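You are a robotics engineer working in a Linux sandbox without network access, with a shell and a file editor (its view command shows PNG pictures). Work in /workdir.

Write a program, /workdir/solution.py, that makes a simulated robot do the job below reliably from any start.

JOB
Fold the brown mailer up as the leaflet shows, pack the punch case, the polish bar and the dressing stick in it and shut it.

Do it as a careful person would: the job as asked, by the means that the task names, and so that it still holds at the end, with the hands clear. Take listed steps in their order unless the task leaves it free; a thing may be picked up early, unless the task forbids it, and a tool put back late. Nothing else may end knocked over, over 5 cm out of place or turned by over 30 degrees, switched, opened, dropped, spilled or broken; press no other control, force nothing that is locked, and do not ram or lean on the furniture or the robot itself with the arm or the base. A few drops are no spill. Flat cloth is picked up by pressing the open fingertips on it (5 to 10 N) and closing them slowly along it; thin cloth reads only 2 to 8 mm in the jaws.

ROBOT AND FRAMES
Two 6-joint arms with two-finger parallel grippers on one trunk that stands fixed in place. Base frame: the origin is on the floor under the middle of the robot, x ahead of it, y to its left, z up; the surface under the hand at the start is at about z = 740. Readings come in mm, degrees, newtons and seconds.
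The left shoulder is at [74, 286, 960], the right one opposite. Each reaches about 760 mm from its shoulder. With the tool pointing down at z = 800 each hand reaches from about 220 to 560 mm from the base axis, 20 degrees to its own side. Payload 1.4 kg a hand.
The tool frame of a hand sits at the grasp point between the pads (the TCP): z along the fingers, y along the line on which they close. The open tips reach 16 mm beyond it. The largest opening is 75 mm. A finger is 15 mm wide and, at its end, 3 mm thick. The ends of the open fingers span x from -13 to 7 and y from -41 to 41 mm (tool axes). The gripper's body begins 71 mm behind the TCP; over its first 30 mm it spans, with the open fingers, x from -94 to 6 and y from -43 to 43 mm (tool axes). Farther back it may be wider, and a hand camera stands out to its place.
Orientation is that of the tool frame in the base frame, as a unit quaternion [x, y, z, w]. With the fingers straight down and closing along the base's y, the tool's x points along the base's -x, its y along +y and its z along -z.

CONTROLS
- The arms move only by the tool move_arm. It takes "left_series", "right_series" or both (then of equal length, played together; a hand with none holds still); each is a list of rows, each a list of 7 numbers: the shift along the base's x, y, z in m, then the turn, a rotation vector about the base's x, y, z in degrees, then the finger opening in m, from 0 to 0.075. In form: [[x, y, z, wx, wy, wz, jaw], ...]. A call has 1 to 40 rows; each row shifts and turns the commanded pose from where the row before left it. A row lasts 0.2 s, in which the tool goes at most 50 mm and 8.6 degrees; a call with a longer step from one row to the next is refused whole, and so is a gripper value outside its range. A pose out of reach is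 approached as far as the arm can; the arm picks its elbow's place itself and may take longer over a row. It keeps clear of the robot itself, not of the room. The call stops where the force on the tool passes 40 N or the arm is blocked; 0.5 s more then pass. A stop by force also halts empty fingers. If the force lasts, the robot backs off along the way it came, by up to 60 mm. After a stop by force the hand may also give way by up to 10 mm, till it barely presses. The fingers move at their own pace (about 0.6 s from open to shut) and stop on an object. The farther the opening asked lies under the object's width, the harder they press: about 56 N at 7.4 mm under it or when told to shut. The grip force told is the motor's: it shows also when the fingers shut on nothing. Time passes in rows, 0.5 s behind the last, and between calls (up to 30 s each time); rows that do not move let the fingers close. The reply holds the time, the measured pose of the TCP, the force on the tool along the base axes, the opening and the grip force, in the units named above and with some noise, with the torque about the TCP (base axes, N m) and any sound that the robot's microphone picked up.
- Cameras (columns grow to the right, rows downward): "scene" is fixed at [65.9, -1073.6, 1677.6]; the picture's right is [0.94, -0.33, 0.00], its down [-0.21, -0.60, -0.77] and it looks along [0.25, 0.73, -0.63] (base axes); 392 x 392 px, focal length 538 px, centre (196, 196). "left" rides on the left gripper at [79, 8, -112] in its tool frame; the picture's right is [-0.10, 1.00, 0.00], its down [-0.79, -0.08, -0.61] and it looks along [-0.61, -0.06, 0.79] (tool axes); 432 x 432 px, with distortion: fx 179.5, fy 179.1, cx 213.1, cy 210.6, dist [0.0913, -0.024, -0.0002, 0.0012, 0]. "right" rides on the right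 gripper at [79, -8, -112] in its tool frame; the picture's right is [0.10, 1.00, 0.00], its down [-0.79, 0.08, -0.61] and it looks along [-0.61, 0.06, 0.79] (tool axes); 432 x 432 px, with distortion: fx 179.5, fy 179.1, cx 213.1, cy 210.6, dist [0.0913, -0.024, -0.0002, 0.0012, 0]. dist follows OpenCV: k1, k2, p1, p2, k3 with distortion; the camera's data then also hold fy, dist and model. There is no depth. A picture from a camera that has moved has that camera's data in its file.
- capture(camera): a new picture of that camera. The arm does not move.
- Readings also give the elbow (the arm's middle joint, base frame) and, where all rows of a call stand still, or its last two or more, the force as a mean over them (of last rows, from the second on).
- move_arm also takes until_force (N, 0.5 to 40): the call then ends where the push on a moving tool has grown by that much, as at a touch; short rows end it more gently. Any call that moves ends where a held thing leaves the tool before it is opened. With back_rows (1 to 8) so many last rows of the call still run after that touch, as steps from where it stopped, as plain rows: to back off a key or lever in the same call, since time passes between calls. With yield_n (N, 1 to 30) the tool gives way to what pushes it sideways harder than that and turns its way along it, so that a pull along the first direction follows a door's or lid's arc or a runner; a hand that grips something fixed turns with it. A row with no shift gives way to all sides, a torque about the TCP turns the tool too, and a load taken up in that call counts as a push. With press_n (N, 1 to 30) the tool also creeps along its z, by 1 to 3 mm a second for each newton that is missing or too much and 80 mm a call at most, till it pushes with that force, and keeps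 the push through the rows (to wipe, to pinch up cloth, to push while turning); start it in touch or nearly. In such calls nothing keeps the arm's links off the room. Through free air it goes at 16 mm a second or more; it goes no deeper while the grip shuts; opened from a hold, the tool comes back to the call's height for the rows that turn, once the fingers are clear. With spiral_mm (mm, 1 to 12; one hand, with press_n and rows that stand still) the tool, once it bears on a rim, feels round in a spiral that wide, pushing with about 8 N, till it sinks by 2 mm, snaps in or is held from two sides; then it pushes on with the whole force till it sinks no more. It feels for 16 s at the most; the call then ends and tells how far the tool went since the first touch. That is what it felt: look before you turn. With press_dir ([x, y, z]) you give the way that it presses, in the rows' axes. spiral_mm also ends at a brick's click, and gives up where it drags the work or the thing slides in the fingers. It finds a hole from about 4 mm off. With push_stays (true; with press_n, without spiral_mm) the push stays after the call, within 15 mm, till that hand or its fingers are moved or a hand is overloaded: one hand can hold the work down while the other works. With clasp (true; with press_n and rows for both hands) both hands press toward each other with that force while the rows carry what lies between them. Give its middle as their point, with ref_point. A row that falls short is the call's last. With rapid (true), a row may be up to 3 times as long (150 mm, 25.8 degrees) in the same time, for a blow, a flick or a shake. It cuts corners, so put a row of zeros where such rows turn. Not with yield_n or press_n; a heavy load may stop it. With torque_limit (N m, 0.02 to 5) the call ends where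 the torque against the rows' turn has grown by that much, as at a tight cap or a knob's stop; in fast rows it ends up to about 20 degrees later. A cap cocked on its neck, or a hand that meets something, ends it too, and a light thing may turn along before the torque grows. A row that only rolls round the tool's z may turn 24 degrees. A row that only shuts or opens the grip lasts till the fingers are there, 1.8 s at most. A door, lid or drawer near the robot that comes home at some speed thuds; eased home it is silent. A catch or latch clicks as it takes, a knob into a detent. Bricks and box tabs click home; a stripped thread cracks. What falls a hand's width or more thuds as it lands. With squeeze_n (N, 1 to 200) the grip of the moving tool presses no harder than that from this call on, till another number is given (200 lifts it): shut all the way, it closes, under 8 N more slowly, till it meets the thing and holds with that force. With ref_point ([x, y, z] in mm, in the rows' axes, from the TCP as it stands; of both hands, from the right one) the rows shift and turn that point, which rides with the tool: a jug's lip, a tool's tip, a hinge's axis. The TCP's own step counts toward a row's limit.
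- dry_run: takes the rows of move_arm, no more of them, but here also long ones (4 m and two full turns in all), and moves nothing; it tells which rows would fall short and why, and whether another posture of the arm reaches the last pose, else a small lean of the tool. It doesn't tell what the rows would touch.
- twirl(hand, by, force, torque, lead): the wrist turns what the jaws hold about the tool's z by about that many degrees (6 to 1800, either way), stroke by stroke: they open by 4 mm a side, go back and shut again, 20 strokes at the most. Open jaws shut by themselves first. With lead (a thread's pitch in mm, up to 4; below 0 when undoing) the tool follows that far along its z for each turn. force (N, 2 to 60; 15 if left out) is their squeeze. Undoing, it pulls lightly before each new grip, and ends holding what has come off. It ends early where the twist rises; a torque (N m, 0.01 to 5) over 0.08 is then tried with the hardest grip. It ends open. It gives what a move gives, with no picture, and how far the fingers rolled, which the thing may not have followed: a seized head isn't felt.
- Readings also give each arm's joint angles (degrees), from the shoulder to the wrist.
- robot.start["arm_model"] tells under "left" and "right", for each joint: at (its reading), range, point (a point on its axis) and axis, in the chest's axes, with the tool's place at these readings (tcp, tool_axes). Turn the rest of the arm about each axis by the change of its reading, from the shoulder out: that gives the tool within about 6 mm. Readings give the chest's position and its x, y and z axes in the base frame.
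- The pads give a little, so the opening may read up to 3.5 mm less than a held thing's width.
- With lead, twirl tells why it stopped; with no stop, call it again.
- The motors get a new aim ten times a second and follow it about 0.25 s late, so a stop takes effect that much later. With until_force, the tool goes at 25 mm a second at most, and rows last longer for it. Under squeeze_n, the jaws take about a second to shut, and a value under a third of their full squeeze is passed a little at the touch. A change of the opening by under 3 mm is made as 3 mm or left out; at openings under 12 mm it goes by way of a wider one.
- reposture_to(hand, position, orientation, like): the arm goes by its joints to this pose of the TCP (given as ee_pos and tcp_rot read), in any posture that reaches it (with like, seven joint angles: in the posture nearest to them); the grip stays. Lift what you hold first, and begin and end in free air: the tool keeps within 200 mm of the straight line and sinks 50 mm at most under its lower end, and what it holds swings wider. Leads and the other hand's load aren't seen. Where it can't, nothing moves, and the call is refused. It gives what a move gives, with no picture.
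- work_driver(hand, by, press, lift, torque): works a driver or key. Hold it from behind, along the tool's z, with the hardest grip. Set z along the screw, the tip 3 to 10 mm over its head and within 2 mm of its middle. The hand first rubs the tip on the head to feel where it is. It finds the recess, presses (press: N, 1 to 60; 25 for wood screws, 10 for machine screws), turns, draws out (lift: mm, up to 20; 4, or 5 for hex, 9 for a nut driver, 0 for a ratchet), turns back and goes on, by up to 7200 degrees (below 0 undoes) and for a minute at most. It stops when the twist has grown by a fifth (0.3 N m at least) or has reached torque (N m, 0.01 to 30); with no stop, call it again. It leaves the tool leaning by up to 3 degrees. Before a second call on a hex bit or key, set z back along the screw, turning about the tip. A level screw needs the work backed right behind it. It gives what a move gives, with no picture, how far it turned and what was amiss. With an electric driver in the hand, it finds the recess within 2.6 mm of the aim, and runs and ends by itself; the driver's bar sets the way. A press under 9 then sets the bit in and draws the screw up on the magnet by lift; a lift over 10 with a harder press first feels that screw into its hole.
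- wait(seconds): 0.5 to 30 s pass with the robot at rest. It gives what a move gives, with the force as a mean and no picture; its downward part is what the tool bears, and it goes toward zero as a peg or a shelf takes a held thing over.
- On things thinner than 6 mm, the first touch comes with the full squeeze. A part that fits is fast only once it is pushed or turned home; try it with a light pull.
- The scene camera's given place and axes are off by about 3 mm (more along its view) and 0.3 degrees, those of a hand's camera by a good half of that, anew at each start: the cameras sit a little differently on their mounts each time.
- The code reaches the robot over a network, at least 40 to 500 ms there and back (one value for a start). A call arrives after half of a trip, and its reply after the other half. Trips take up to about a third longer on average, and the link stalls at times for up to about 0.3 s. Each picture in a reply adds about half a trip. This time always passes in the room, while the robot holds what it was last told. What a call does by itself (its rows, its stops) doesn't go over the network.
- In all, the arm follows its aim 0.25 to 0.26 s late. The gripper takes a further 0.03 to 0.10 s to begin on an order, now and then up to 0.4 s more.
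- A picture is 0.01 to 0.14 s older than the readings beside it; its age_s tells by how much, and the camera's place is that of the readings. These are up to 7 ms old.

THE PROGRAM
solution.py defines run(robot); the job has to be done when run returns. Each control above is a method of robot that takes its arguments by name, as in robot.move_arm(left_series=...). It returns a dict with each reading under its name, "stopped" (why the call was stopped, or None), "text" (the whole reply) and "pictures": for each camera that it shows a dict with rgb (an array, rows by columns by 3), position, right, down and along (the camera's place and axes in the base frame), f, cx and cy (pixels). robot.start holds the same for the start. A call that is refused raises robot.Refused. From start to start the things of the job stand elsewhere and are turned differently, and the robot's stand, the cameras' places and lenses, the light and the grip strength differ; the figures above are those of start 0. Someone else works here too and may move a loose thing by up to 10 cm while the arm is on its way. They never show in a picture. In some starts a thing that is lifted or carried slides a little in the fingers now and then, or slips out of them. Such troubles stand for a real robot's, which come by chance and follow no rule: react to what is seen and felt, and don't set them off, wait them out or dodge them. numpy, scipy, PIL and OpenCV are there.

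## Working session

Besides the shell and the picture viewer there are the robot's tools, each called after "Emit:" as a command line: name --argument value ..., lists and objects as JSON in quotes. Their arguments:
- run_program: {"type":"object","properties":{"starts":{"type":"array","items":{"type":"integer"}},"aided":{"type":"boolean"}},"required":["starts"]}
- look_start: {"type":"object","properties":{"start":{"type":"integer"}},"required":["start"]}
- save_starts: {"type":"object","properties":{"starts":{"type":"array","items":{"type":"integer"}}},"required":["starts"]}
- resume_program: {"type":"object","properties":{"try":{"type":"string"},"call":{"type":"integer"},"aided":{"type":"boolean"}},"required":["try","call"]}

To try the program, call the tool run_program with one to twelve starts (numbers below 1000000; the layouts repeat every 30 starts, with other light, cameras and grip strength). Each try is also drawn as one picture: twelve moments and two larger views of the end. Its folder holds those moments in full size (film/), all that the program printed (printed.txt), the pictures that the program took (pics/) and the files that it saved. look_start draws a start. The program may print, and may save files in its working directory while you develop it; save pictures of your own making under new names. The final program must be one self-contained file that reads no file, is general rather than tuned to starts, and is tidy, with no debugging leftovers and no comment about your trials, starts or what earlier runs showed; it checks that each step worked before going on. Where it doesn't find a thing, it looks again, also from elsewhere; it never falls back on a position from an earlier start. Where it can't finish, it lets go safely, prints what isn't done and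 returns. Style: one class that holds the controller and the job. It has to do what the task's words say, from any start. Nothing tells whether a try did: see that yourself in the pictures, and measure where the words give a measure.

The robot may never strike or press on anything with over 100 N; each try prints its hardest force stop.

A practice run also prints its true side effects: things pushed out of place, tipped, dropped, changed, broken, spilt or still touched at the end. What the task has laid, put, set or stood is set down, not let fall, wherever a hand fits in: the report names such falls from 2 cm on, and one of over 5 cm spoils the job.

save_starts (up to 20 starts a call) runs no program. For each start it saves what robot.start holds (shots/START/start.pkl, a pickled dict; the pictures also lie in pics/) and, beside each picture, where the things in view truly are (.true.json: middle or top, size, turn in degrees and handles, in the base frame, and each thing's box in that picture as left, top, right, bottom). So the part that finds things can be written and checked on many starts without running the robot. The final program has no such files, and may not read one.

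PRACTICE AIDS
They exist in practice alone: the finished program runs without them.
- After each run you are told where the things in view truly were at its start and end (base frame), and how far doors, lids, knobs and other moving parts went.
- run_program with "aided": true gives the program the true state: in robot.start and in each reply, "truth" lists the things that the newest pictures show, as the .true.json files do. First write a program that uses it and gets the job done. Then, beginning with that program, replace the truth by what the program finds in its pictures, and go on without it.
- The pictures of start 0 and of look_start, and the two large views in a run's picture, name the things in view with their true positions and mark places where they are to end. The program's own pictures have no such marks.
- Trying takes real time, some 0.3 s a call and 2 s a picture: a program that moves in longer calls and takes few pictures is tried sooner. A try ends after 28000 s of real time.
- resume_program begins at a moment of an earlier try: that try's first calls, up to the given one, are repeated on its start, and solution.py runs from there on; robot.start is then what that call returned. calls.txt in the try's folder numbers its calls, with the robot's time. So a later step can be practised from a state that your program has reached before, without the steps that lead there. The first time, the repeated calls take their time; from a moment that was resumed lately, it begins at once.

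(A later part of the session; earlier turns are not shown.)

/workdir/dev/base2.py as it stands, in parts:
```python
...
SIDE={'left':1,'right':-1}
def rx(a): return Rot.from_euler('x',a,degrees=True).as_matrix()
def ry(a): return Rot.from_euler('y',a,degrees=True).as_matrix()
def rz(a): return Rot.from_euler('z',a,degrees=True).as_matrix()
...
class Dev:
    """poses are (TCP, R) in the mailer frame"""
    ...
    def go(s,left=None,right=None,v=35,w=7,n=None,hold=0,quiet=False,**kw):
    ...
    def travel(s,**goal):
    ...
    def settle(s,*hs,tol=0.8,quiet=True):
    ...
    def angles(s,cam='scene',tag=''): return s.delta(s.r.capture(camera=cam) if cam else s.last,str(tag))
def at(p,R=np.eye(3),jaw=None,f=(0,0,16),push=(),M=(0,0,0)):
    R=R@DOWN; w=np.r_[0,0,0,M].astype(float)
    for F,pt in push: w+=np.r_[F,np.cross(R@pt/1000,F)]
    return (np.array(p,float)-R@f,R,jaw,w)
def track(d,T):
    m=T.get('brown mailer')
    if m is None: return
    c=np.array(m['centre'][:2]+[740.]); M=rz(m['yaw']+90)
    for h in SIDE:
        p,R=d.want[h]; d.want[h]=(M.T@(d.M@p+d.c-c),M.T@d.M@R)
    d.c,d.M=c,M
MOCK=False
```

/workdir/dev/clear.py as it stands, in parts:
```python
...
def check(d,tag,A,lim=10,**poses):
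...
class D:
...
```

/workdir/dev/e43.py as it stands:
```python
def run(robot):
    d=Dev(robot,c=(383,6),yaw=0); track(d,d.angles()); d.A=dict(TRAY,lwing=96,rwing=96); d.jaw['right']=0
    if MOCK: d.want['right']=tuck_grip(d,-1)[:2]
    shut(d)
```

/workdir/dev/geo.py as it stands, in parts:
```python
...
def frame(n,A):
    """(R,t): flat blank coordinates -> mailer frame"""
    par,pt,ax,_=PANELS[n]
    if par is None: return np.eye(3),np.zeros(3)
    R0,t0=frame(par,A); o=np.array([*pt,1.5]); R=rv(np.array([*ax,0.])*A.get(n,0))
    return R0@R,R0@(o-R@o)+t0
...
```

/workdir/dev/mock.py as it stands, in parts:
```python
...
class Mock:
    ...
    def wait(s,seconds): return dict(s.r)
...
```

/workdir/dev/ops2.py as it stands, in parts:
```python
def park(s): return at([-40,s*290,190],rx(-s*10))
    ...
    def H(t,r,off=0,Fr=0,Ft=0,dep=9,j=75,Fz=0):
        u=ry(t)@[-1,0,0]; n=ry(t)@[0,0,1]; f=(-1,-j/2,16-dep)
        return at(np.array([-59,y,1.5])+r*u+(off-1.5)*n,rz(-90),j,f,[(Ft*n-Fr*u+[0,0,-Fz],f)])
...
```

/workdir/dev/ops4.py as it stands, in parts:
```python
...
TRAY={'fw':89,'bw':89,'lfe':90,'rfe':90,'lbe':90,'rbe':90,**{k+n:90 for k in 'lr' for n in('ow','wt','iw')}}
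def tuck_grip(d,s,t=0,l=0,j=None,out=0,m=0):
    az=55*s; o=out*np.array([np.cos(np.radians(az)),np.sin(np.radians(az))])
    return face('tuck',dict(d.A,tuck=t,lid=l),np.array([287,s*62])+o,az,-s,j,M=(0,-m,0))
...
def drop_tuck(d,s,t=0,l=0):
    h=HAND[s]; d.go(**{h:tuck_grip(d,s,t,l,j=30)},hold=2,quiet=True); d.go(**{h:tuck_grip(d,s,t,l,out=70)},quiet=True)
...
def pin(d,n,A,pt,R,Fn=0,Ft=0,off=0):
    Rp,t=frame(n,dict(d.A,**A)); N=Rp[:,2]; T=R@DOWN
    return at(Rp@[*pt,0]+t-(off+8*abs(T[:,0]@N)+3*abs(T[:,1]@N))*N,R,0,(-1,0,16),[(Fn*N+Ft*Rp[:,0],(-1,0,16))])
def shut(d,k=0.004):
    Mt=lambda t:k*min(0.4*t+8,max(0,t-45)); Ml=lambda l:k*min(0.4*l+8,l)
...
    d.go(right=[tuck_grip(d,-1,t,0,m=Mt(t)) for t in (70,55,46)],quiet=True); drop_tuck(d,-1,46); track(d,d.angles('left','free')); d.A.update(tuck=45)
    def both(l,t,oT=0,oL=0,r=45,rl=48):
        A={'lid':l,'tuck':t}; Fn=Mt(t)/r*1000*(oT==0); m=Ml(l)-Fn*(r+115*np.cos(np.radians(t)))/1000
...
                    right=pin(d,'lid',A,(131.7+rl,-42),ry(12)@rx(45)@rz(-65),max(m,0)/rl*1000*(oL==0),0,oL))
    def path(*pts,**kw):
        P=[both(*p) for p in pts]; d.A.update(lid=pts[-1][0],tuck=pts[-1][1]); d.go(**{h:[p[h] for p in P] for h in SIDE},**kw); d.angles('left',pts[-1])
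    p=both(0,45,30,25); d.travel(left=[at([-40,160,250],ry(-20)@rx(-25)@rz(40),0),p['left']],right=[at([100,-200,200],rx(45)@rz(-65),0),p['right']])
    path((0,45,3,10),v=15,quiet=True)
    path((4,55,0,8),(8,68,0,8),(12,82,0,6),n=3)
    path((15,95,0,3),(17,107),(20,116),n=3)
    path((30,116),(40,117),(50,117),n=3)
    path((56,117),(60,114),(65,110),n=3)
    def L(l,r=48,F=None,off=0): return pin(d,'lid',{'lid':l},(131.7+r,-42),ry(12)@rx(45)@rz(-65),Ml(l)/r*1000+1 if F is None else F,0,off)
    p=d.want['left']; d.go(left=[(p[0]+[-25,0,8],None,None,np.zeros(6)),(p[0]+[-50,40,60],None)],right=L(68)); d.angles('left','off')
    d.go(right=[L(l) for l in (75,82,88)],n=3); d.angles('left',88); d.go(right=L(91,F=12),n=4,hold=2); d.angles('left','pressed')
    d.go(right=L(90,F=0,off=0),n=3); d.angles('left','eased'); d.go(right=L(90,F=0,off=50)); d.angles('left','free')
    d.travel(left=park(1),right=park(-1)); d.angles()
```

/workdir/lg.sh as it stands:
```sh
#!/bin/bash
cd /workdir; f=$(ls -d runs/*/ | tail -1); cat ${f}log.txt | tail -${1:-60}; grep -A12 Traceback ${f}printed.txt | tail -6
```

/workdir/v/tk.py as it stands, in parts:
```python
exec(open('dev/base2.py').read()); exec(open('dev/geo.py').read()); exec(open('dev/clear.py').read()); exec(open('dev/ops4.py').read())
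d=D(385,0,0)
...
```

View /workdir/v/a.png

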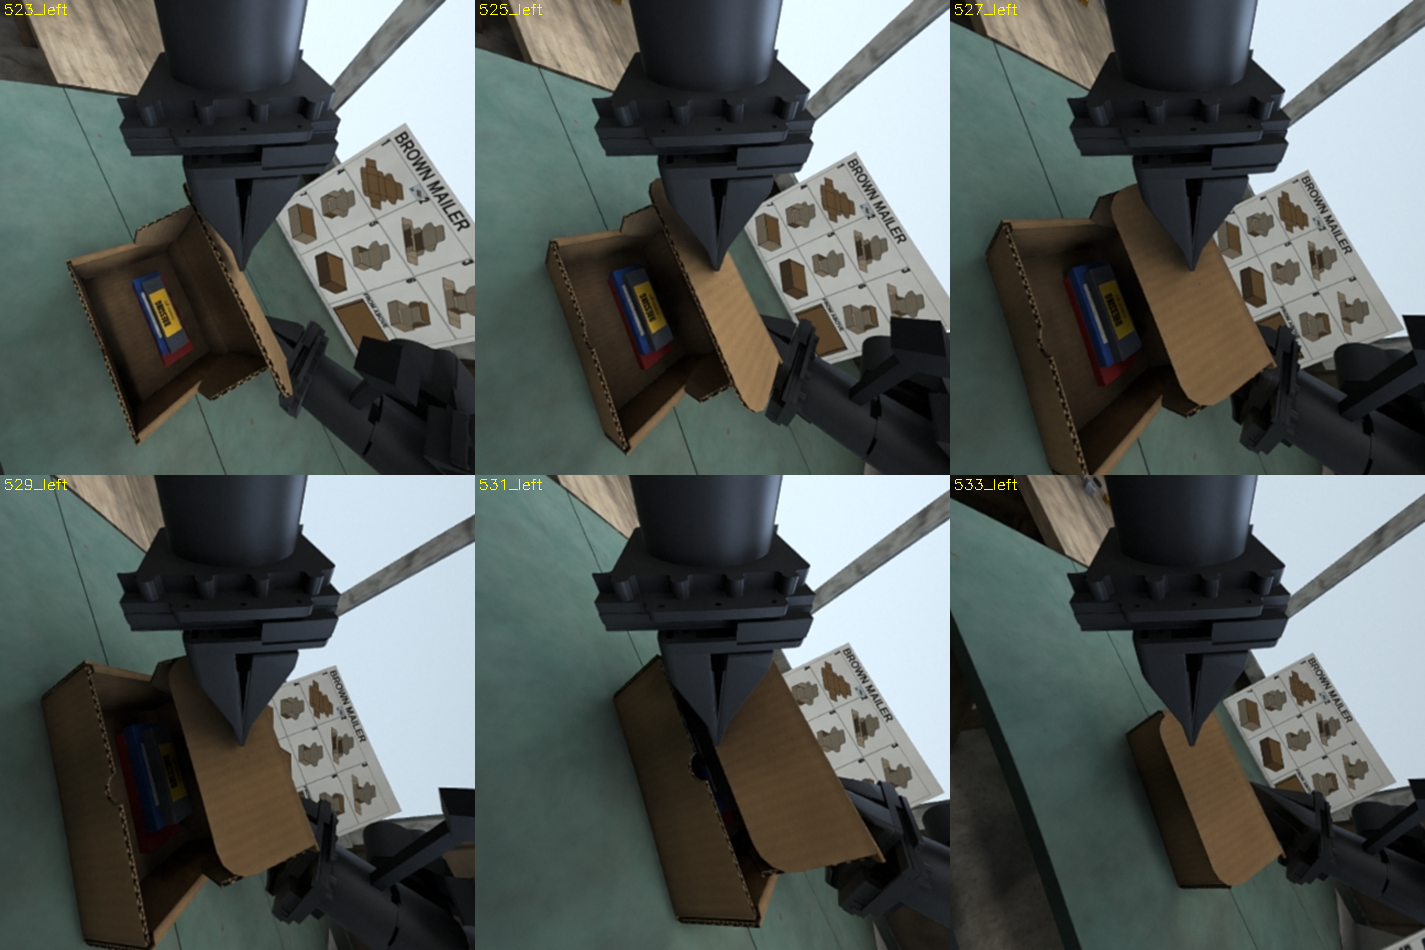

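```bash
cd /workdir && python3 - <<'E'
s=open('dev/ops4.py').read()
a=s.index('def shut')
s=s[:a]+'''def shut(d,k=0.0046,bend=True):
    Mt=lambda t:k*min(0.4*t+8,max(0,t-40)); Ml=lambda l:k*min(0.4*l+8,l)
    if bend:
        d.go(right=[tuck_grip(d,-1,t,-2,m=k*(0.4*t+8)) for t in np.linspace(0,80,10)],hold=1); d.angles('left','bent')
        d.go(right=[tuck_grip(d,-1,t,0,m=Mt(t)) for t in (70,55,42)],quiet=True); drop_tuck(d,-1,42); track(d,d.angles('left','free'))
    d.A.update(tuck=40)
    def L(l,r=65,F=None,off=0): return pin(d,'lid',{'lid':l},(131.7+r,-40),ry(12)@rx(45)@rz(-65),Ml(l)/r*1000 if F is None else F,0,off)
    def both(l,t,r=54,oT=0,extra=0,rl=65):
        A={'lid':l,'tuck':t}; Fn=Mt(t)/r*1000*(oT==0); m=Ml(l)-Fn*(r+115*np.cos(np.radians(t)))/1000
        return dict(left=pin(d,'tuck',A,(246.7+r,5),ry(-np.interp(l+t,[45,172],[18,40]))@rx(-28)@rz(65),Fn,min(m,0)/0.115,oT),right=L(l,F=max(m,0)/rl*1000+extra))
    def path(*pts,**kw):
        P=[both(*p) for p in pts]; d.A.update(lid=pts[-1][0],tuck=pts[-1][1]); d.go(**{h:[p[h] for p in P] for h in SIDE},**kw); d.angles('left',pts[-1])
    d.travel(left=at([-90,160,250],ry(-20)@rx(-25)@rz(40),0),right=[at([100,-200,200],rx(45)@rz(-65),0),L(0,off=25)])
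    d.go(right=[L(l) for l in (0,10,20,30,38)],n=2); d.A['lid']=38; d.angles('left','lid')
    d.travel(left=both(38,40,54,30)['left']); path((38,40,54,2),v=10)
    path((38,55),(38,70),(38,85),n=3)
    path((39,100),(41,112),n=3)
    path((48,113,54,0,1),(55,113,52,0,1.5),n=3)
    path((61,112,48,0,2),(67,110,42,0,2),n=3)
    p=d.want['left']; d.go(left=[(p[0]+[-25,0,8],None,None,np.zeros(6)),(p[0]+[-50,40,60],None)],right=L(70,F=5)); d.angles('left','off')
    d.go(right=[L(l,F=7) for l in (75,82,88)],n=3); d.angles('left',88); d.go(right=L(91,F=14),n=4,hold=2); d.angles('left','pressed')
    d.go(right=L(90,F=0,off=0),n=3); d.angles('left','eased'); d.go(right=L(90,F=0,off=50)); d.angles('left','free')
    d.travel(left=park(1),right=park(-1)); d.angles()
'''
open('dev/ops4.py','w').write(s)
E
./mk.sh dev/base2.py dev/geo.py dev/ops.py dev/ops2.py dev/ops3.py dev/ops4.py dev/e43.py; python3 dev/mock.py
```

```text
line [452, 439] {'r rack/tuck': 5}
line [452, 445] {'l cam/robot': -2}
```

```bash
cd /workdir && sed -i 's/p\[0\]+\[-50,40,60\]/p[0]+[-30,40,70]/; s/p\[0\]+\[-25,0,8\]/p[0]+[-18,0,10]/' dev/ops4.py; ./mk.sh dev/base2.py dev/geo.py dev/ops.py dev/ops2.py dev/ops3.py dev/ops4.py dev/e43.py; python3 dev/mock.py
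```

```text
line [452, 439] {'r rack/tuck': 5}
line [452, 445] {'l cam/robot': 1}
```

Emit:
resume_program --try "066_start27" --call 450 --aided true

```text
start 27: the program ran to its end; ended at 813 s after 34 calls; force stops 0; side effects: none; picture: runs/068_start27/film.png
truly, at the start (base frame, mm): brown mailer middle [372.0, 45.0, 741.0], turned -89.0 degrees; punch case middle [620.0, 321.0, 748.0], turned 93.0 degrees; brown mailer inside top [376.0, 45.0, 743.0], turned -89.0 degrees; polish bar middle [560.0, -230.0, 748.0], turned 149.0 degrees; dressing stick middle [361.0, -315.0, 748.0], turned -6.0 degrees; brown mailer right inner wall middle [376.0, -169.0, 741.0], turned to 0.0 degrees (shut 90.0, open 0.0); brown mailer right wall top middle [375.0, -130.0, 741.0], turned to 0.0 degrees (shut 90.0, open 0.0); brown mailer right outer wall middle [375.0, -90.0, 741.0], turned to -0.0 degrees (shut 90.0, open 0.0); brown mailer left front ear middle [276.0, 165.0, 741.0], turned to -0.0 degrees (shut 90.0, open 0.0); brown mailer left outer wall middle [370.0, 180.0, 741.0], turned to -0.0 degrees (shut 90.0, open 0.0); brown mailer right back ear middle [469.0, -75.0, 741.0], turned to 0.0 degrees (shut 90.0, open 0.0); brown mailer front wall middle [277.0, 43.0, 741.0], turned to -0.0 degrees (shut 90.0, open 0.0); brown mailer right front ear middle [280.0, -78.0, 741.0], turned to -0.0 degrees (shut 90.0, open 0.0); brown mailer left wall top middle [370.0, 220.0, 741.0], turned to 0.0 degrees (shut 90.0, open 0.0); brown mailer left inner wall middle [369.0, 259.0, 741.0], turned to 0.0 degrees (shut 90.0, open 0.0); brown mailer left back ear middle [465.0, 168.0, 741.0], turned to 0.0 degrees (shut 90.0, open 0.0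)
truly, at the end (base frame, mm): brown mailer middle [339.0, 29.0, 741.0], turned -114.0 degrees; punch case middle [350.0, 19.0, 751.0], turned 65.0 degrees; brown mailer inside top [342.0, 27.0, 743.0], turned -114.0 degrees; polish bar middle [351.0, 30.0, 768.0], turned -115.0 degrees; dressing stick middle [351.0, 24.0, 785.0], turned 66.0 degrees; brown mailer left lid wing middle [399.0, 94.0, 871.0], turned to 95.8 degrees (shut 90.0, open 0.0); brown mailer left wall top middle [378.0, 116.0, 815.0], turned to 82.5 degrees (shut 90.0, open 0.0); brown mailer right lid wing middle [330.0, -59.0, 871.0], turned to 96.3 degrees (shut 90.0, open 0.0); brown mailer left outer wall middle [379.0, 119.0, 778.0], turned to 89.7 degrees (shut 90.0, open 0.0); brown mailer left inner wall middle [376.0, 112.0, 779.0], turned to 96.9 degrees (shut 90.0, open 0.0); brown mailer right wall top middle [299.0, -58.0, 815.0], turned to 80.3 degrees (shut 90.0, open 0.0); brown mailer right outer wall middle [298.0, -61.0, 778.0], turned to 89.7 degrees (shut 90.0, open 0.0); brown mailer tuck flap middle [367.0, 16.0, 954.0], turned to 39.5 degrees (shut 90.0, open 0.0); brown mailer right inner wall middle [301.0, -54.0, 780.0], turned to 99.0 degrees (shut 90.0, open 0.0); brown mailer lid middle [389.0, 6.0, 872.0], turned to 1.1 degrees (shut 90.0, open 0.0); brown mailer front wall middle [285.0, 54.0, 778.0], turned to 89.6 degrees (shut 90.0, open 0.0)
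truly, parts that move: brown mailer right inner wall turns from 90 (shut) to 0 (open) degrees: 0 at the start, 0 to 99 on the way, 99 at the end; brown mailer right wall top turns from 90 (shut) to 0 (open) degrees: 0 at the start, 0 to 80.7 on the way, 80.3 at the end; brown mailer right outer wall turns from 90 (shut) to 0 (open) degrees: -0 at the start, -0 to 89.7 on the way, 89.7 at the end; brown mailer left front ear turns from 90 (shut) to 0 (open) degrees: -0 at the start, -0 to 89.5 on the way, 89.5 at the end; brown mailer left outer wall turns from 90 (shut) to 0 (open) degrees: -0 at the start, -0 to 89.7 on the way, 89.7 at the end; brown mailer right back ear turns from 90 (shut) to 0 (open) degrees: 0 at the start, 0 to 89.5 on the way, 89.5 at the end; brown mailer front wall turns from 90 (shut) to 0 (open) degrees: -0 at the start, -0 to 89.6 on the way, 89.6 at the end; brown mailer right front ear turns from 90 (shut) to 0 (open) degrees: -0 at the start, -0 to 89.5 on the way, 89.5 at the end
```

```bash
cd /workdir && ./lg.sh 100 | cut -c1-170 | tail -75
```

```text
   > 755  bw=89.2 fw=89.5 llw=96.1 low=89.7 lwt=82.4 l=-1.6 rbe=89.5 riw=98.7 rlw=96.9 rwt=80.7 m=[383, 6, 741, 1, 0]
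t760.6 r tip[ 26.2 -61.7 198. ] err[-1.7  0.9 -0.1] [ 0.3 -0.7 -0. ] F[-0.9, -1.5, 3.5] jaw 2.0 
   > 761  l=0.1 tf=78.6 m=[387, 8, 741, 1, 0]
   > 761 bent row=89.7
   > 764  tf=42.5
   > 765  tf=40.4
   > 766 free 
t780.2 r tip[ 26.2 -39.7 125.8] err[ 0.7 -0.5 -4.5] [ 0.4  0.4 -1.1] F[4.3, -0.8, 0.5] jaw 0.0 
   > 780  bw=91.1 l=6.4 m=[367, 13, 741, -8, 0]
   > 780 lid 
t784.7 l tip[-62.3   6.7 184.4] err[-1.5  2.3  0. ] [0.6 0.5 0.4] F[-0.1, 0.3, 2.6] jaw 0.0 
t784.7 r tip[ 25.5 -39.7 125.6] err[ 0.  -0.4 -4.6] [ 0.2  0.5 -1. ] F[1.7, -0.2, -0.3] jaw 0.0 
   > 785  lfe=89.5
   > 785 (38, 40, 54, 2) liw=96.9
t788.0 l tip[-52.9  16.4 136.2] err[ 4.9 11.2 -5.8] [ 3.1 -0.5  2.7] F[0.1, 0.1, 0.3] jaw 0.0 
t788.0 r tip[ 27.7 -38.9 126.2] err[ 2.2  0.3 -4. ] [ 0.5 -0.  -1. ] F[0.2, -0.3, -0.8] jaw 0.0 
   > 788 (38, 85) 
t790.7 l tip[-32.4  15.5 116.9] err[12.2 10.4 -1. ] [ 2.1 -2.   3.5] F[0.2, -0.9, 2.0] jaw 0.0 
t790.7 r tip[ 26.9 -38.9 124.4] err[ 4.   0.3 -4.1] [ 0.5 -0.1 -1.3] F[8.8, -0.1, -0.3] jaw 0.0 
   > 791 (41, 112) 
t793.3 l tip[-31.6   6.9 110.5] err[19.4  2.2 16.7] [-0.7 -4.7  3.7] F[-5.1, 4.0, 5.7] jaw 0.0 
t793.3 r tip[ 14.5 -40.7 109.4] err[ 3.  -1.4 -9.2] [-0.3  0.2 -1.1] F[3.7, -0.5, 2.2] jaw 0.0 
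   > 793  llw=101.9 m=[357, 15, 741, -12, 0]
   > 793 (55, 113, 52, 0, 1.5) 
t795.9 l tip[-24.4   2.5 111.1] err[29.8 -2.2 29.9] [-2.6 -6.8  5.3] F[-2.1, 0.2, 5.0] jaw 0.0 
t795.9 r tip[  3.2 -44.1  95.1] err[ -0.5  -4.5 -12.6] [-1.8  0.5 -1.2] F[2.3, -0.2, 2.6] jaw 0.0 
   > 796  llw=109.4 m=[351, 22, 741, -19, 0]
   > 796 (67, 110, 42, 0, 2) 
t798.3 l tip[-86.2  44.5 152.4] err[-0.2  0.2  2.7] [ 0.3 -0.4  0. ] F[2.3, -3.1, -0.5] jaw 0.0 
t798.3 r tip[ -2.4 -46.8  85.2] err[ -4.3  -6.9 -19.4] [-2.8  1.5 -1.2] F[2.6, -1.1, 2.9] jaw 0.0 
   > 798  llw=96.1 l=2.9 m=[346, 24, 741, -21, 0]
   > 798 off rfe=89.5
t801.5 r tip[-11.7 -51.7  52.3] err[ -7.  -11.2 -32.5] [-6.   2.1 -1.1] F[1.0, -0.6, 1.9] jaw 0.0 
   > 802  l=1.3 m=[340, 27, 741, -24, 0]
   > 802 88 
t804.1 r tip[-15.3 -59.3  35.4] err[-10.  -18.  -45.4] [-9.4  2.2 -1.2] F[1.5, 0.1, 7.6] jaw 0.0 
   > 804 pressed 
t806.1 r tip[ -5.7 -39.9  75.4] err[-0.7 -0.5 -8.1] [-0.5  1.3 -0.9] F[0.9, -0.4, -1.5] jaw 0.0 
   > 806 eased 
t807.9 r tip[ -2.5 -39.1 131.1] err[ 1.5  0.3 -2.4] [-0.1  0.4 -0.5] F[-0.8, 0.5, -1.5] jaw 0.0 
   > 808 free 
```

```bash
cd /workdir
python3 - <<'E'
s=open('dev/ops4.py').read()
a=s.index('def shut')
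s=s[:a]+'''def shut(d,k=0.0046,bend=True):
    Mt=lambda t:k*min(0.4*t+8,max(0,t-40)); Ml=lambda l:k*min(0.4*l+8,l)
    if bend:
        d.go(right=[tuck_grip(d,-1,t,-2,m=k*(0.4*t+8)) for t in np.linspace(0,80,10)],hold=1); d.angles('left','bent')
        d.go(right=[tuck_grip(d,-1,t,0,m=Mt(t)) for t in (70,55,42)],quiet=True); drop_tuck(d,-1,42); track(d,d.angles('left','free'))
    d.A.update(tuck=40)
    def S(off=0,F=0): return pin(d,'bw',{},(59+50,-20),ry(15)@rx(45)@rz(-65),F,0,off)
    def both(l,t,r=55,oT=0):
        A={'lid':l,'tuck':t}; Fn=Mt(t)/r*1000*(oT==0); m=Ml(l)-Fn*(r+115*np.cos(np.radians(t)))/1000; Ft=m/0.115/np.sin(np.radians(t))
        Rp=frame('tuck',dict(d.A,**A))[0]; F=Fn*Rp[:,2]+Ft*Rp[:,0]
        return dict(left=pin(d,'tuck',A,(246.7+r,-15),ry(-np.interp(l+t,[45,172],[18,40]))@rx(-28)@rz(65),Fn,Ft,oT),right=S(0,max(0,F[0]+0.3*F[2])))
    def path(*pts,**kw):
        P=[both(*p) for p in pts]; d.A.update(lid=pts[-1][0],tuck=pts[-1][1]); d.go(**{h:[p[h] for p in P] for h in SIDE},**kw); d.angles('left',pts[-1])
    d.travel(left=[at([-40,160,250],ry(-20)@rx(-25)@rz(40),0),both(0,40,55,30)['left']],right=[at([110,-200,200],rx(45)@rz(-65),0),S(25)])
    path((0,40,55,2),v=10)
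    path((12,50),(18,65),(22,85),n=3)
    path((26,100),(32,114),n=3)
    path((42,115),(52,115),n=3)
    path((58,115,52),(64,113,46),n=3)
    p=d.want['left']; d.go(left=[(p[0]+[-18,0,10],None,None,np.zeros(6)),(p[0]+[-25,10,75],None)],right=S(10)); track(d,d.angles('left','off'))
    def L(l,r=92,F=None,off=0): return pin(d,'lid',{'lid':l},(131.7+r,0),ry(-10)@rx(-25)@rz(65),F,0,off)
    d.go(left=L(62,F=0,off=20),quiet=True); d.go(left=[L(62,F=1),L(70,F=3),L(80,F=3),L(88,F=3)],n=3); d.angles('left',88); d.go(left=L(91,F=9),n=3,hold=2); d.angles('left','pressed')
    d.go(left=L(90,F=0,off=0),n=3); d.angles('left','eased'); d.go(left=L(90,F=0,off=50)); d.angles('left','free')
    d.travel(left=park(1),right=[at([110,-200,150],rx(45)@rz(-65),0),park(-1)]); d.angles(); d.r.wait(seconds=20); d.angles()
'''
open('dev/ops4.py','w').write(s)
E
./mk.sh dev/base2.py dev/geo.py dev/ops.py dev/ops2.py dev/ops3.py dev/ops4.py dev/e43.py; python3 dev/mock.py
```

```text
line [453, 439, 113] {'r rack/lid': 3, 'r rack/rwing': 4}
line [453, 440, 438] {'r rack/lid': 0, 'r rack/rwing': 0, 'r cam/lid': 0, 'r cam/tuck': 0, 'r cam/rwing': 4}
line [453, 441, 438] {'r rack/lid': 1, 'r rack/rwing': 0}
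line [453, 442, 438] {'r rack/lid': 3, 'r rack/rwing': 3}
line [453, 443, 438] {'l rack/lid': 4, 'l rack/tuck': 4}
line [453, 444, 438] {'l rack/lid': 4, 'l rack/tuck': 5}
line [453, 445] {'l cam/robot': 4}
line [453, 447] {'l rack/lid': 6}
```

```bash
cd /workdir && sed -i 's/(59+50,-20),ry(15)@rx(45)@rz(-65)/(59+50,-22),rz(32)@rx(55)@rz(-85)/; s/at(\[110,-200,200\],rx(45)@rz(-65),0),S(25)/at([110,-200,120],rx(45)@rz(-65),0),S(25)/; s/at(\[110,-200,150\]/at([110,-200,110]/' dev/ops4.py;  ./mk.sh dev/base2.py dev/geo.py dev/ops.py dev/ops2.py dev/ops3.py dev/ops4.py dev/e43.py; python3 dev/mock.py
```

```text
Traceback (most recent call last):
  File "/workdir/dev/mock.py", line 41, in <module>
    g['run'](Mock())
    ~~~~~~~~^^^^^^^^
  File "<string>", line 453, in run
  File "<string>", line 439, in shut
  File "<string>", line 110, in travel
TypeError: unsupported operand type(s) for -: 'NoneType' and 'float'
```

```bash
cd /workdir && cat > v/bs.py <<'E'
exec(open('dev/base2.py').read()); exec(open('dev/geo.py').read()); exec(open('dev/clear.py').read()); exec(open('dev/ops4.py').read())
d=D(385,0,0); d.A=dict(TRAY,lwing=96,rwing=96,tuck=40)
for y in (-25,-45):
 for sw in (15,22):
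  for lo in (55,70):
    for yw in (-85,-45,60,90):
        check(d,f'y{y} sw{sw} lo{lo} yw{yw}',d.A,lim=12,right=pin(d,'bw',{},(59+52,y),rz(sw)@rx(lo)@rz(yw)))
E
python3 v/bs.py | cut -c1-150
```

```text
y-25 sw15 lo55 yw-85 r m33 q[14 61 79 42 35 83] finger/bw 0 finger/lid 0 finger/rbe 7 finger/rwing 0 finger/row 8 finger/rwt 10 finger/riw 11 rack/tab
y-25 sw15 lo55 yw-45 r m33 q[15 66 66 48 35 44] finger/bw 0 finger/lid 4 finger/rwing 6 rack/table 18
y-25 sw15 lo55 yw60 r m33 q[ 19  55  74  45  35 -52] finger/bw 0 finger/lid 0 finger/rwing 1 rack/lid 0 rack/rwing 0
y-25 sw15 lo55 yw90 r m33 q[ 20  50  84  40  35 -81] finger/bw 0 finger/lid 0 finger/rwing 0 finger/rwt 12 rack/lid 0 rack/tuck 0 rack/rwing 0 cyl/lid
y-25 sw15 lo70 yw-85 r m18 q[12 70 73 44 20 77] finger/bw 0 finger/lid 1 finger/rbe 5 finger/rwing 3 finger/row 5 finger/rwt 7 finger/riw 8 rack/table
y-25 sw15 lo70 yw-45 r m18 q[13 74 60 51 20 39] finger/bw 0 finger/lid 9 finger/rbe 8 finger/rwing 11 finger/row 9 rack/table -11
y-25 sw15 lo70 yw60 r m18 q[ 16  61  73  45  20 -58] finger/bw 0 finger/lid 2 finger/rbe 8 finger/rwing 4 finger/row 8 finger/rwt 8 finger/riw 9 rack/
y-25 sw15 lo70 yw90 r m18 q[ 16  55  83  39  20 -87] finger/bw 0 finger/lid 0 finger/rbe 4 finger/rwing 0 finger/row 4 finger/rwt 6 finger/riw 8 rack/
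y-25 sw22 lo55 yw-85 r m29 q[14 69 63 59 36 71] finger/bw 0 finger/lid 4 finger/rwing 8 rack/table 18 cam/lid 0 cam/tuck 0 cam/rwing 3
y-25 sw22 lo55 yw-45 r m21 q[15 76 47 67 36 33] finger/bw 0 finger/lid 8 rack/table 18
y-25 sw22 lo55 yw60 r m27 q[ 20  62  61  61  35 -64] finger/bw 0 finger/lid 4 finger/rwing 7 rack/lid 0 rack/rwing 0
y-25 sw22 lo55 yw90 r m25 q[ 20  56  72  55  35 -93] finger/bw 0 finger/lid 0 finger/rwing 7 rack/lid 0 rack/tuck 0 rack/rwing 0 cyl/lid 3 cyl/rwing 4
y-25 sw22 lo70 yw-85 r m15 q[13 82 49 73 22 59] finger/bw 0 finger/lid 6 finger/rwing 10 rack/table -11 arm/table 13
y-25 sw22 lo70 yw-45 r m-4 q[14 96 16 90 22 21] finger/bw 0 rack/table -11
y-25 sw22 lo70 yw60 r m14 q[ 16  72  50  74  21 -77] finger/bw 0 finger/lid 8 finger/rwing 11 rack/lid 10 rack/rwing 11 cam/table 10
y-25 sw22 lo70 yw90 r m11 q[  16   65   64   67   21 -107] finger/bw 0 finger/lid 0 finger/rwing 6 rack/lid 0 rack/rwing 0 cam/table 8
y-45 sw15 lo55 yw-85 r m33 q[11 62 79 45 35 79] finger/bw 0 finger/lid 0 finger/rbe 6 finger/rwing 1 finger/row 6 finger/rwt 8 finger/riw 9 rack/table
y-45 sw15 lo55 yw-45 r m33 q[12 66 66 52 35 40] finger/bw 0 finger/lid 4 finger/rbe 9 finger/rwing 5 finger/row 8 finger/rwt 9 finger/riw 10 rack/tabl
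y-45 sw15 lo55 yw60 r m33 q[ 17  55  75  47  35 -56] finger/bw 0 finger/lid 0 finger/rbe 11 finger/rwing 2 finger/row 11 finger/rwt 8 finger/riw 9 rac
y-45 sw15 lo55 yw90 r m33 q[ 18  49  84  43  35 -85] finger/bw 0 finger/lid 0 finger/rbe 5 finger/rwing 0 finger/row 5 finger/rwt 7 finger/riw 8 rack/
y-45 sw15 lo70 yw-85 r m19 q[10 71 71 52 21 70] finger/bw 0 finger/lid 1 finger/rbe 4 finger/rwing 3 finger/row 4 finger/rwt 6 finger/riw 7 rack/table
y-45 sw15 lo70 yw-45 r m18 q[11 76 58 58 20 32] finger/bw 0 finger/lid 11 finger/rbe 7 finger/row 8 finger/riw 11 rack/table -11
y-45 sw15 lo70 yw60 r m18 q[ 13  61  71  52  20 -65] finger/bw 0 finger/lid 4 finger/rbe 4 finger/rwing 6 finger/row 4 finger/rwt 7 finger/riw 8 cam/t
y-45 sw15 lo70 yw90 r m18 q[ 14  56  82  47  20 -94] finger/bw 0 finger/lid 0 finger/rbe 3 finger/rwing 0 finger/row 4 finger/rwt 6 finger/riw 7 rack/
y-45 sw22 lo55 yw-85 r m26 q[12 69 63 62 36 67] finger/bw 0 finger/lid 4 finger/rbe 11 finger/rwing 6 rack/table 18
y-45 sw22 lo55 yw-45 r m18 q[13 75 47 70 36 30] finger/bw 0 finger/lid 8 finger/rwing 10 rack/table 18
y-45 sw22 lo55 yw60 r m25 q[ 17  61  62  63  35 -68] finger/bw 0 finger/lid 4 finger/rwing 6 finger/rwt 11 rack/lid 3 rack/rwing 3
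y-45 sw22 lo55 yw90 r m20 q[ 18  55  73  58  35 -98] finger/bw 0 finger/lid 0 finger/rbe 10 finger/rwing 0 finger/row 11 rack/lid 0 rack/tuck 0 rack/r
y-45 sw22 lo70 yw-85 r m9 q[10 83 47 79 23 54] finger/bw 0 finger/lid 6 finger/rbe 10 finger/rwing 8 finger/row 10 finger/rwt 12 rack/table -11 arm/ta
y-45 sw22 lo70 yw-45 r m-99 qNone finger/bw 0 rack/table -11
y-45 sw22 lo70 yw60 r m9 q[ 14  73  49  79  22 -83] finger/bw 0 finger/lid 9 finger/rbe 9 finger/rwing 11 finger/row 10 cam/table 10
y-45 sw22 lo70 yw90 r m5 q[  14   65   63   73   22 -113] finger/bw 0 finger/lid 1 finger/rbe 9 finger/rwing 2 finger/row 10 finger/rwt 12 rack/lid 1 
```

```bash
cd /workdir && sed -i 's/(59+50,-22),rz(32)@rx(55)@rz(-85)/(59+50,-30),rz(17)@rx(56)@rz(-35)/; s/(246.7+r,-15)/(246.7+r,-22)/' dev/ops4.py;  ./mk.sh dev/base2.py dev/geo.py dev/ops.py dev/ops2.py dev/ops3.py dev/ops4.py dev/e43.py; python3 dev/mock.py
```

```text
line [453, 443, 438] {'l rack/lid': 3, 'l rack/tuck': 2}
line [453, 444, 438] {'l rack/lid': 1, 'l rack/tuck': 1}
line [453, 445] {'l cam/robot': 4}
line [453, 447] {'l rack/lid': 6}
```

```bash
cd /workdir && sed -i 's/\[45,172\],\[18,40\]))@rx(-28)@rz(65)/[45,172],[18,48]))@rx(-30)@rz(75)/' dev/ops4.py;  ./mk.sh dev/base2.py dev/geo.py dev/ops.py dev/ops2.py dev/ops3.py dev/ops4.py dev/e43.py; python3 dev/mock.py
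```

```text
line [453, 443, 438] {'l rack/lid': 4, 'l rack/tuck': 5}
line [453, 444, 438] {'l rack/lid': 2, 'l rack/tuck': 2, 'l cam/robot': -2}
line [453, 445] {'l cam/robot': -4}
line [453, 447] {'l rack/lid': 6}
```

```bash
cd /workdir && cat > v/bs.py <<'E'
exec(open('dev/base2.py').read()); exec(open('dev/geo.py').read()); exec(open('dev/clear.py').read()); exec(open('dev/ops4.py').read())
d=D(385,0,0); d.A=dict(TRAY,lwing=96,rwing=96,tuck=113,lid=64)
for lb in (40,52):
  for lo in (10,30):
    for yw in (90,100,-90,-105):
        check(d,f'lb{lb} lo{lo} yw{yw}',d.A,lim=25,left=pin(d,'tuck',{},(246.7+46,-22),ry(-lb)@rx(-lo)@rz(yw)))
E
python3 v/bs.py | sed 's/ finger[^ ]* [0-9]*//g' | cut -c1-170
```

```text
lb40 lo10 yw90 l m-17 q[ 56  18 138  -8 116 135]
lb40 lo10 yw100 l m-28 q[ 57  18 138  -9 116 146]
lb40 lo10 yw-90 l m57 q[ 65  27 118   6 120 -37]
lb40 lo10 yw-105 l m56 q[ 66  28 119   4 121 -50]
lb40 lo30 yw90 l m-6 q[ 46  21 150 -39  93 124] rack/fw 18 rack/lid 0 rack/tuck 0 rack/lfe 20 rack/lwing 4 rack/low 19 rack/lwt 20 rack/liw 22
lb40 lo30 yw100 l m-16 q[ 47  22 151 -41  94 134] rack/fw 18 rack/lid 4 rack/tuck 2 rack/lfe 20 rack/lwing 9 rack/low 19 rack/lwt 19 rack/liw 21
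lb40 lo30 yw-90 l m37 q[ 60  19 138 -24 103 -47]
lb40 lo30 yw-105 l m35 q[ 61  19 140 -26 104 -61]
lb52 lo10 yw90 l m-14 q[ 61  22 144 -27 126 132] cyl/robot x=193
lb52 lo10 yw100 l m-24 q[ 61  23 144 -28 127 142] cyl/robot x=178
lb52 lo10 yw-90 l m47 q[ 69  30 124 -10 131 -40] cyl/robot x=194
lb52 lo10 yw-105 l m46 q[ 70  31 125 -11 132 -54] cyl/robot x=174
lb52 lo30 yw90 l m-0 q[ 49  28 155 -60 101 118] rack/fw 16 rack/lid 4 rack/tuck 4 rack/lfe 18 rack/lwing 11 rack/low 17 rack/lwt 18 rack/liw 20 cyl/robot x=189 arm/robot 
lb52 lo30 yw100 l m-11 q[ 50  30 155 -62 102 129] rack/fw 16 rack/lid 12 rack/tuck 9 rack/lfe 18 rack/lwing 16 rack/low 17 rack/lwt 18 rack/liw 20 cyl/robot x=180 arm/rob
lb52 lo30 yw-90 l m31 q[ 64  24 144 -42 113 -53] cyl/robot x=190
lb52 lo30 yw-105 l m30 q[ 65  26 145 -45 114 -67] rack/robot x=190 cyl/robot x=170
```

```bash
cd /workdir && sed -i 's/\[45,172\],\[18,48\]))@rx(-30)@rz(75)/[45,172],[20,40]))@rx(-20)@rz(-90)/; s/at(\[-40,160,250\],ry(-20)@rx(-25)@rz(40),0)/at([-40,160,250],ry(-20)@rx(-25)@rz(-60),0)/; s/ry(-10)@rx(-25)@rz(65),F,0,off)/ry(-10)@rx(-20)@rz(-90),F,0,off)/' dev/ops4.py;  ./mk.sh dev/base2.py dev/geo.py dev/ops.py dev/ops2.py dev/ops3.py dev/ops4.py dev/e43.py; python3 dev/mock.py
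```

```text
(no output)
```

Emit:
resume_program --try "066_start27" --call 450 --aided true

```text
start 27: the program ran to its end; ended at 833 s after 34 calls; force stops 0; side effects: none; picture: runs/069_start27/film.png
truly, at the start (base frame, mm): brown mailer middle [372.0, 45.0, 741.0], turned -89.0 degrees; punch case middle [620.0, 321.0, 748.0], turned 93.0 degrees; brown mailer inside top [376.0, 45.0, 743.0], turned -89.0 degrees; polish bar middle [560.0, -230.0, 748.0], turned 149.0 degrees; dressing stick middle [361.0, -315.0, 748.0], turned -6.0 degrees; brown mailer right inner wall middle [376.0, -169.0, 741.0], turned to 0.0 degrees (shut 90.0, open 0.0); brown mailer right wall top middle [375.0, -130.0, 741.0], turned to 0.0 degrees (shut 90.0, open 0.0); brown mailer right outer wall middle [375.0, -90.0, 741.0], turned to -0.0 degrees (shut 90.0, open 0.0); brown mailer left front ear middle [276.0, 165.0, 741.0], turned to -0.0 degrees (shut 90.0, open 0.0); brown mailer left outer wall middle [370.0, 180.0, 741.0], turned to -0.0 degrees (shut 90.0, open 0.0); brown mailer right back ear middle [469.0, -75.0, 741.0], turned to 0.0 degrees (shut 90.0, open 0.0); brown mailer front wall middle [277.0, 43.0, 741.0], turned to -0.0 degrees (shut 90.0, open 0.0); brown mailer right front ear middle [280.0, -78.0, 741.0], turned to -0.0 degrees (shut 90.0, open 0.0); brown mailer left wall top middle [370.0, 220.0, 741.0], turned to 0.0 degrees (shut 90.0, open 0.0); brown mailer left inner wall middle [369.0, 259.0, 741.0], turned to 0.0 degrees (shut 90.0, open 0.0); brown mailer left back ear middle [465.0, 168.0, 741.0], turned to 0.0 degrees (shut 90.0, open 0.0)
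truly, at the end (base frame, mm): brown mailer middle [380.0, 10.0, 741.0], turned -91.0 degrees; punch case middle [394.0, 4.0, 751.0], turned 89.0 degrees; brown mailer inside top [384.0, 10.0, 743.0], turned -91.0 degrees; polish bar middle [390.0, 14.0, 768.0], turned -91.0 degrees; dressing stick middle [392.0, 9.0, 785.0], turned 89.0 degrees; brown mailer right lid wing middle [411.0, -75.0, 872.0], turned to 96.5 degrees (shut 90.0, open 0.0); brown mailer left lid wing middle [415.0, 93.0, 872.0], turned to 95.7 degrees (shut 90.0, open 0.0); brown mailer right wall top middle [378.0, -85.0, 815.0], turned to 79.8 degrees (shut 90.0, open 0.0); brown mailer left wall top middle [382.0, 105.0, 815.0], turned to 82.6 degrees (shut 90.0, open 0.0); brown mailer right outer wall middle [378.0, -89.0, 778.0], turned to 89.7 degrees (shut 90.0, open 0.0); brown mailer right front ear middle [345.0, -84.0, 777.0], turned to 89.5 degrees (shut 90.0, open 0.0); brown mailer right inner wall middle [378.0, -81.0, 780.0], turned to 99.6 degrees (shut 90.0, open 0.0); brown mailer left outer wall middle [383.0, 108.0, 778.0], turned to 89.7 degrees (shut 90.0, open 0.0); brown mailer left front ear middle [350.0, 106.0, 777.0], turned to 89.5 degrees (shut 90.0, open 0.0); brown mailer left inner wall middle [382.0, 101.0, 779.0], turned to 96.8 degrees (shut 90.0, open 0.0); brown mailer right back ear middle [411.0, -86.0, 777.0], turned to 89.5 degrees (shut 90.0, open 0.0)
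truly, parts that move: brown mailer right inner wall turns from 90 (shut) to 0 (open) degrees: 0 at the start, 0 to 99.6 on the way, 99.6 at the end; brown mailer right wall top turns from 90 (shut) to 0 (open) degrees: 0 at the start, 0 to 80.7 on the way, 79.8 at the end; brown mailer right outer wall turns from 90 (shut) to 0 (open) degrees: -0 at the start, -0 to 89.7 on the way, 89.7 at the end; brown mailer left front ear turns from 90 (shut) to 0 (open) degrees: -0 at the start, -0 to 89.5 on the way, 89.5 at the end; brown mailer left outer wall turns from 90 (shut) to 0 (open) degrees: -0 at the start, -0 to 89.7 on the way, 89.7 at the end; brown mailer right back ear turns from 90 (shut) to 0 (open) degrees: 0 at the start, 0 to 89.5 on the way, 89.5 at the end; brown mailer front wall turns from 90 (shut) to 0 (open) degrees: -0 at the start, -0 to 89.6 on the way, 89.3 at the end; brown mailer right front ear turns from 90 (shut) to 0 (open) degrees: -0 at the start, -0 to 89.5 on the way, 89.5 at the end
```

```bash
cd /workdir && ./lg.sh 100 | cut -c1-170 | tail -75
```

```text
   > 755  bw=89.2 fw=89.5 llw=96.1 low=89.7 lwt=82.4 l=-1.6 rbe=89.5 riw=98.7 rlw=96.9 rwt=80.7 m=[383, 6, 741, 1, 0]
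t760.6 r tip[ 26.2 -61.7 198. ] err[-1.7  0.9 -0.1] [ 0.3 -0.7 -0. ] F[-0.9, -1.5, 3.5] jaw 2.0 
   > 761  l=0.1 tf=78.6 m=[387, 8, 741, 1, 0]
   > 761 bent row=89.7
   > 764  tf=42.5
   > 765  tf=40.4
   > 766 free 
t779.5 l tip[ 33.5 -19.6 238.7] err[0.1 1.6 2.6] [-0.2 -0.1  0.1] F[4.7, -4.0, 2.3] jaw 0.0 
t779.5 r tip[ 67.6 -30.4  46. ] err[-1.  -0.4 -5.9] [-0.   1.1  0.2] F[11.6, -0.6, -4.0] jaw 0.0 
   > 780 (0, 40, 55, 2) rfe=89.5
t782.9 l tip[-24.6 -19.3 180.2] err[9.8 1.9 9. ] [-1.4 -2.3  0.8] F[1.9, -1.4, 2.9] jaw 0.0 
t782.9 r tip[ 63.2 -28.8  47.8] err[-5.3  1.1 -4.2] [0. 2. 0.] F[-10.8, -0.9, 2.9] jaw 0.0 
   > 783  bw=91.1 l=13.7 tf=85.6
   > 783 (22, 85) 
t785.5 l tip[-22.8 -18.9 146.8] err[10.9  2.2 15.8] [-1.  -3.4  1.1] F[-1.9, 2.3, 7.5] jaw 0.0 
t785.5 r tip[ 62.9 -28.3  49. ] err[-5.6  1.7 -3. ] [0.1 2.2 0. ] F[3.4, 1.1, -1.0] jaw 0.0 
   > 786  l=19.3 tf=114.5
   > 786 (32, 114) 
t788.1 l tip[-43.  -14.8  94.8] err[4.2 6.  0.4] [ 0.2 -1.1  1.3] F[-0.2, -1.7, 1.5] jaw 0.0 
t788.1 r tip[ 59.7 -28.4  49. ] err[-8.5  1.6 -2.9] [-0.2  3.2  0.2] F[-7.7, -1.5, 2.8] jaw 0.0 
   > 788  l=14.9 tf=63.9 m=[384, 9, 741, 0, 0]
   > 788 (52, 115) 
t790.7 l tip[-38.7 -12.8  87.4] err[11.3  8.   6.2] [-0.4 -2.8  2.1] F[0.0, -0.5, 1.4] jaw 0.0 
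t790.7 r tip[ 55.  -28.4  48.9] err[-13.    1.6  -3.2] [-0.2  4.5  0.3] F[-2.5, -1.3, 0.1] jaw 0.0 
   > 791  m=[380, 10, 741, -1, 0]
   > 791 (64, 113, 46) 
t793.0 l tip[-75.3 -11.4 158.2] err[ 0.3 -0.2  2.4] [-0.5 -0.5  0. ] F[-0.1, -0.3, -2.6] jaw 0.0 
t793.0 r tip[ 77. -30.  48.] err[-1.6 -0.1 -3.8] [0.6 0.7 0.2] F[-5.0, -0.3, 1.6] jaw 0.0 
   > 793 off 
   > 796  bw=87.6 l=2.9 tf=76.2
t798.8 l tip[-42.1   7.8  76.8] err[-10.3   6.6  -6.6] [ 0.9  1.7 -0. ] F[-0.4, 1.0, 3.4] jaw 0.0 
   > 799  l=16.2 tf=103.0
   > 799 88 lfe=89.5 liw=96.8
t801.2 l tip[-52.8  13.3  60.9] err[-20.1  11.7 -17.3] [ 2.7  3.5 -0.5] F[-0.2, -3.2, 4.0] jaw 0.0 
   > 801  l=23.3 tf=111.0
   > 801 pressed 
t803.3 l tip[-38.2   4.9  80.7] err[-6.5  3.8  0.6] [0.6 0.5 0.4] F[-4.2, 2.9, -0.3] jaw 0.0 
   > 803  l=14.2 tf=100.6
   > 803 eased 
t805.0 l tip[-31.5   2.4 132.1] err[-0.9  1.5  1.9] [ 0.  -0.4 -0.1] F[-0.7, 0.4, -2.5] jaw 0.0 
   > 805  l=10.6 tf=60.0
   > 805 free 
   > 811  tf=63.6
```

```bash
cd /workdir && ls runs/069_start27/pics | grep png | tr '\n' ' '; python3 mont.py 069 left k=2 r=524,527 s=1.8
```

```text
513_scene.png 514_scene.png 516_left.png 520_left.png 524_left.png 526_left.png 528_left.png 530_left.png 532_left.png 534_left.png 538_left.png 540_left.png 542_left.png 544_left.png 546_scene.png 548_scene.png runs/069_start27 (778, 1556, 3)
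```

View /workdir/v/a.png

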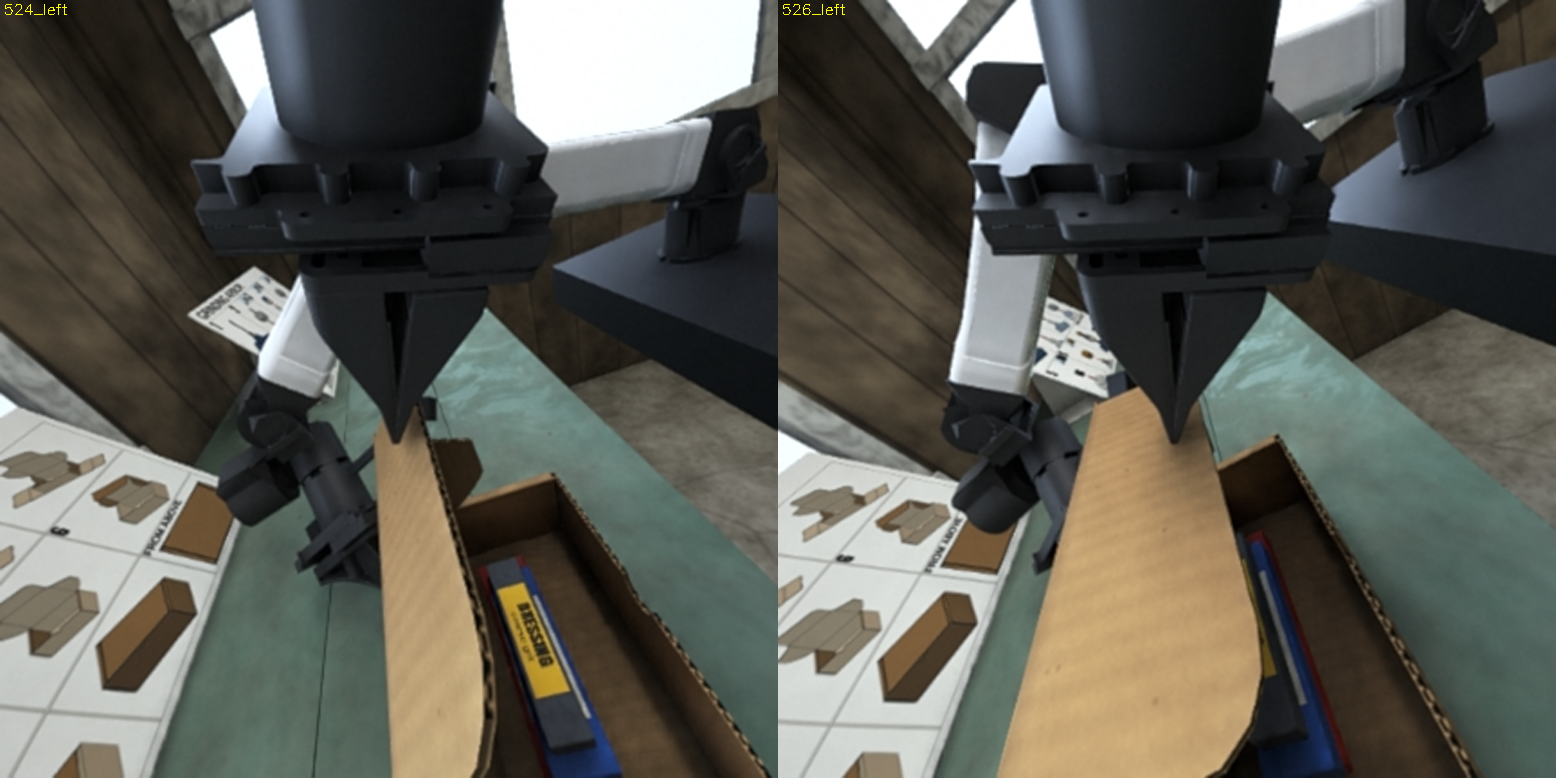

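```bash
cd /workdir && cat > dev/e44.py <<'E'
def run(robot):
    d=Dev(robot,c=(383,6),yaw=0); track(d,d.angles()); d.A=dict(TRAY,lwing=96,rwing=96); d.jaw['right']=0
    if MOCK: d.want['right']=tuck_grip(d,-1)[:2]
    R=rx(-45); H=lambda z,N=0:at([-10,95,z],R,0,(-1,0,16),[([0,0,-N],(-1,0,16))])
    d.travel(left=at([-10,130,120],R,0)); d.go(left=H(86),v=15); d.settle('left'); d.go(left=[H(77),H(77,12)],v=4,hold=1); d.angles('right','held')
    for l in (0,6,12,18,24,30,36,44,52,60):
        d.A['lid']=l; d.go(right=tuck_grip(d,-1,0,l),n=2,hold=2); d.angles('left',l)
    for l in (40,20,0,10,20,30):
        d.A['lid']=l; d.go(right=tuck_grip(d,-1,0,l),n=3,hold=2); d.angles('left',l)
E
./mk.sh dev/base2.py dev/geo.py dev/ops.py dev/ops2.py dev/ops3.py dev/ops4.py dev/e44.py; python3 dev/mock.py
```

```text
call 13 line [456] right 1.0 [299.9 -68.  901.4] [ 42.6  -1.7 174.  -65.1  73.3 -69. ]
```

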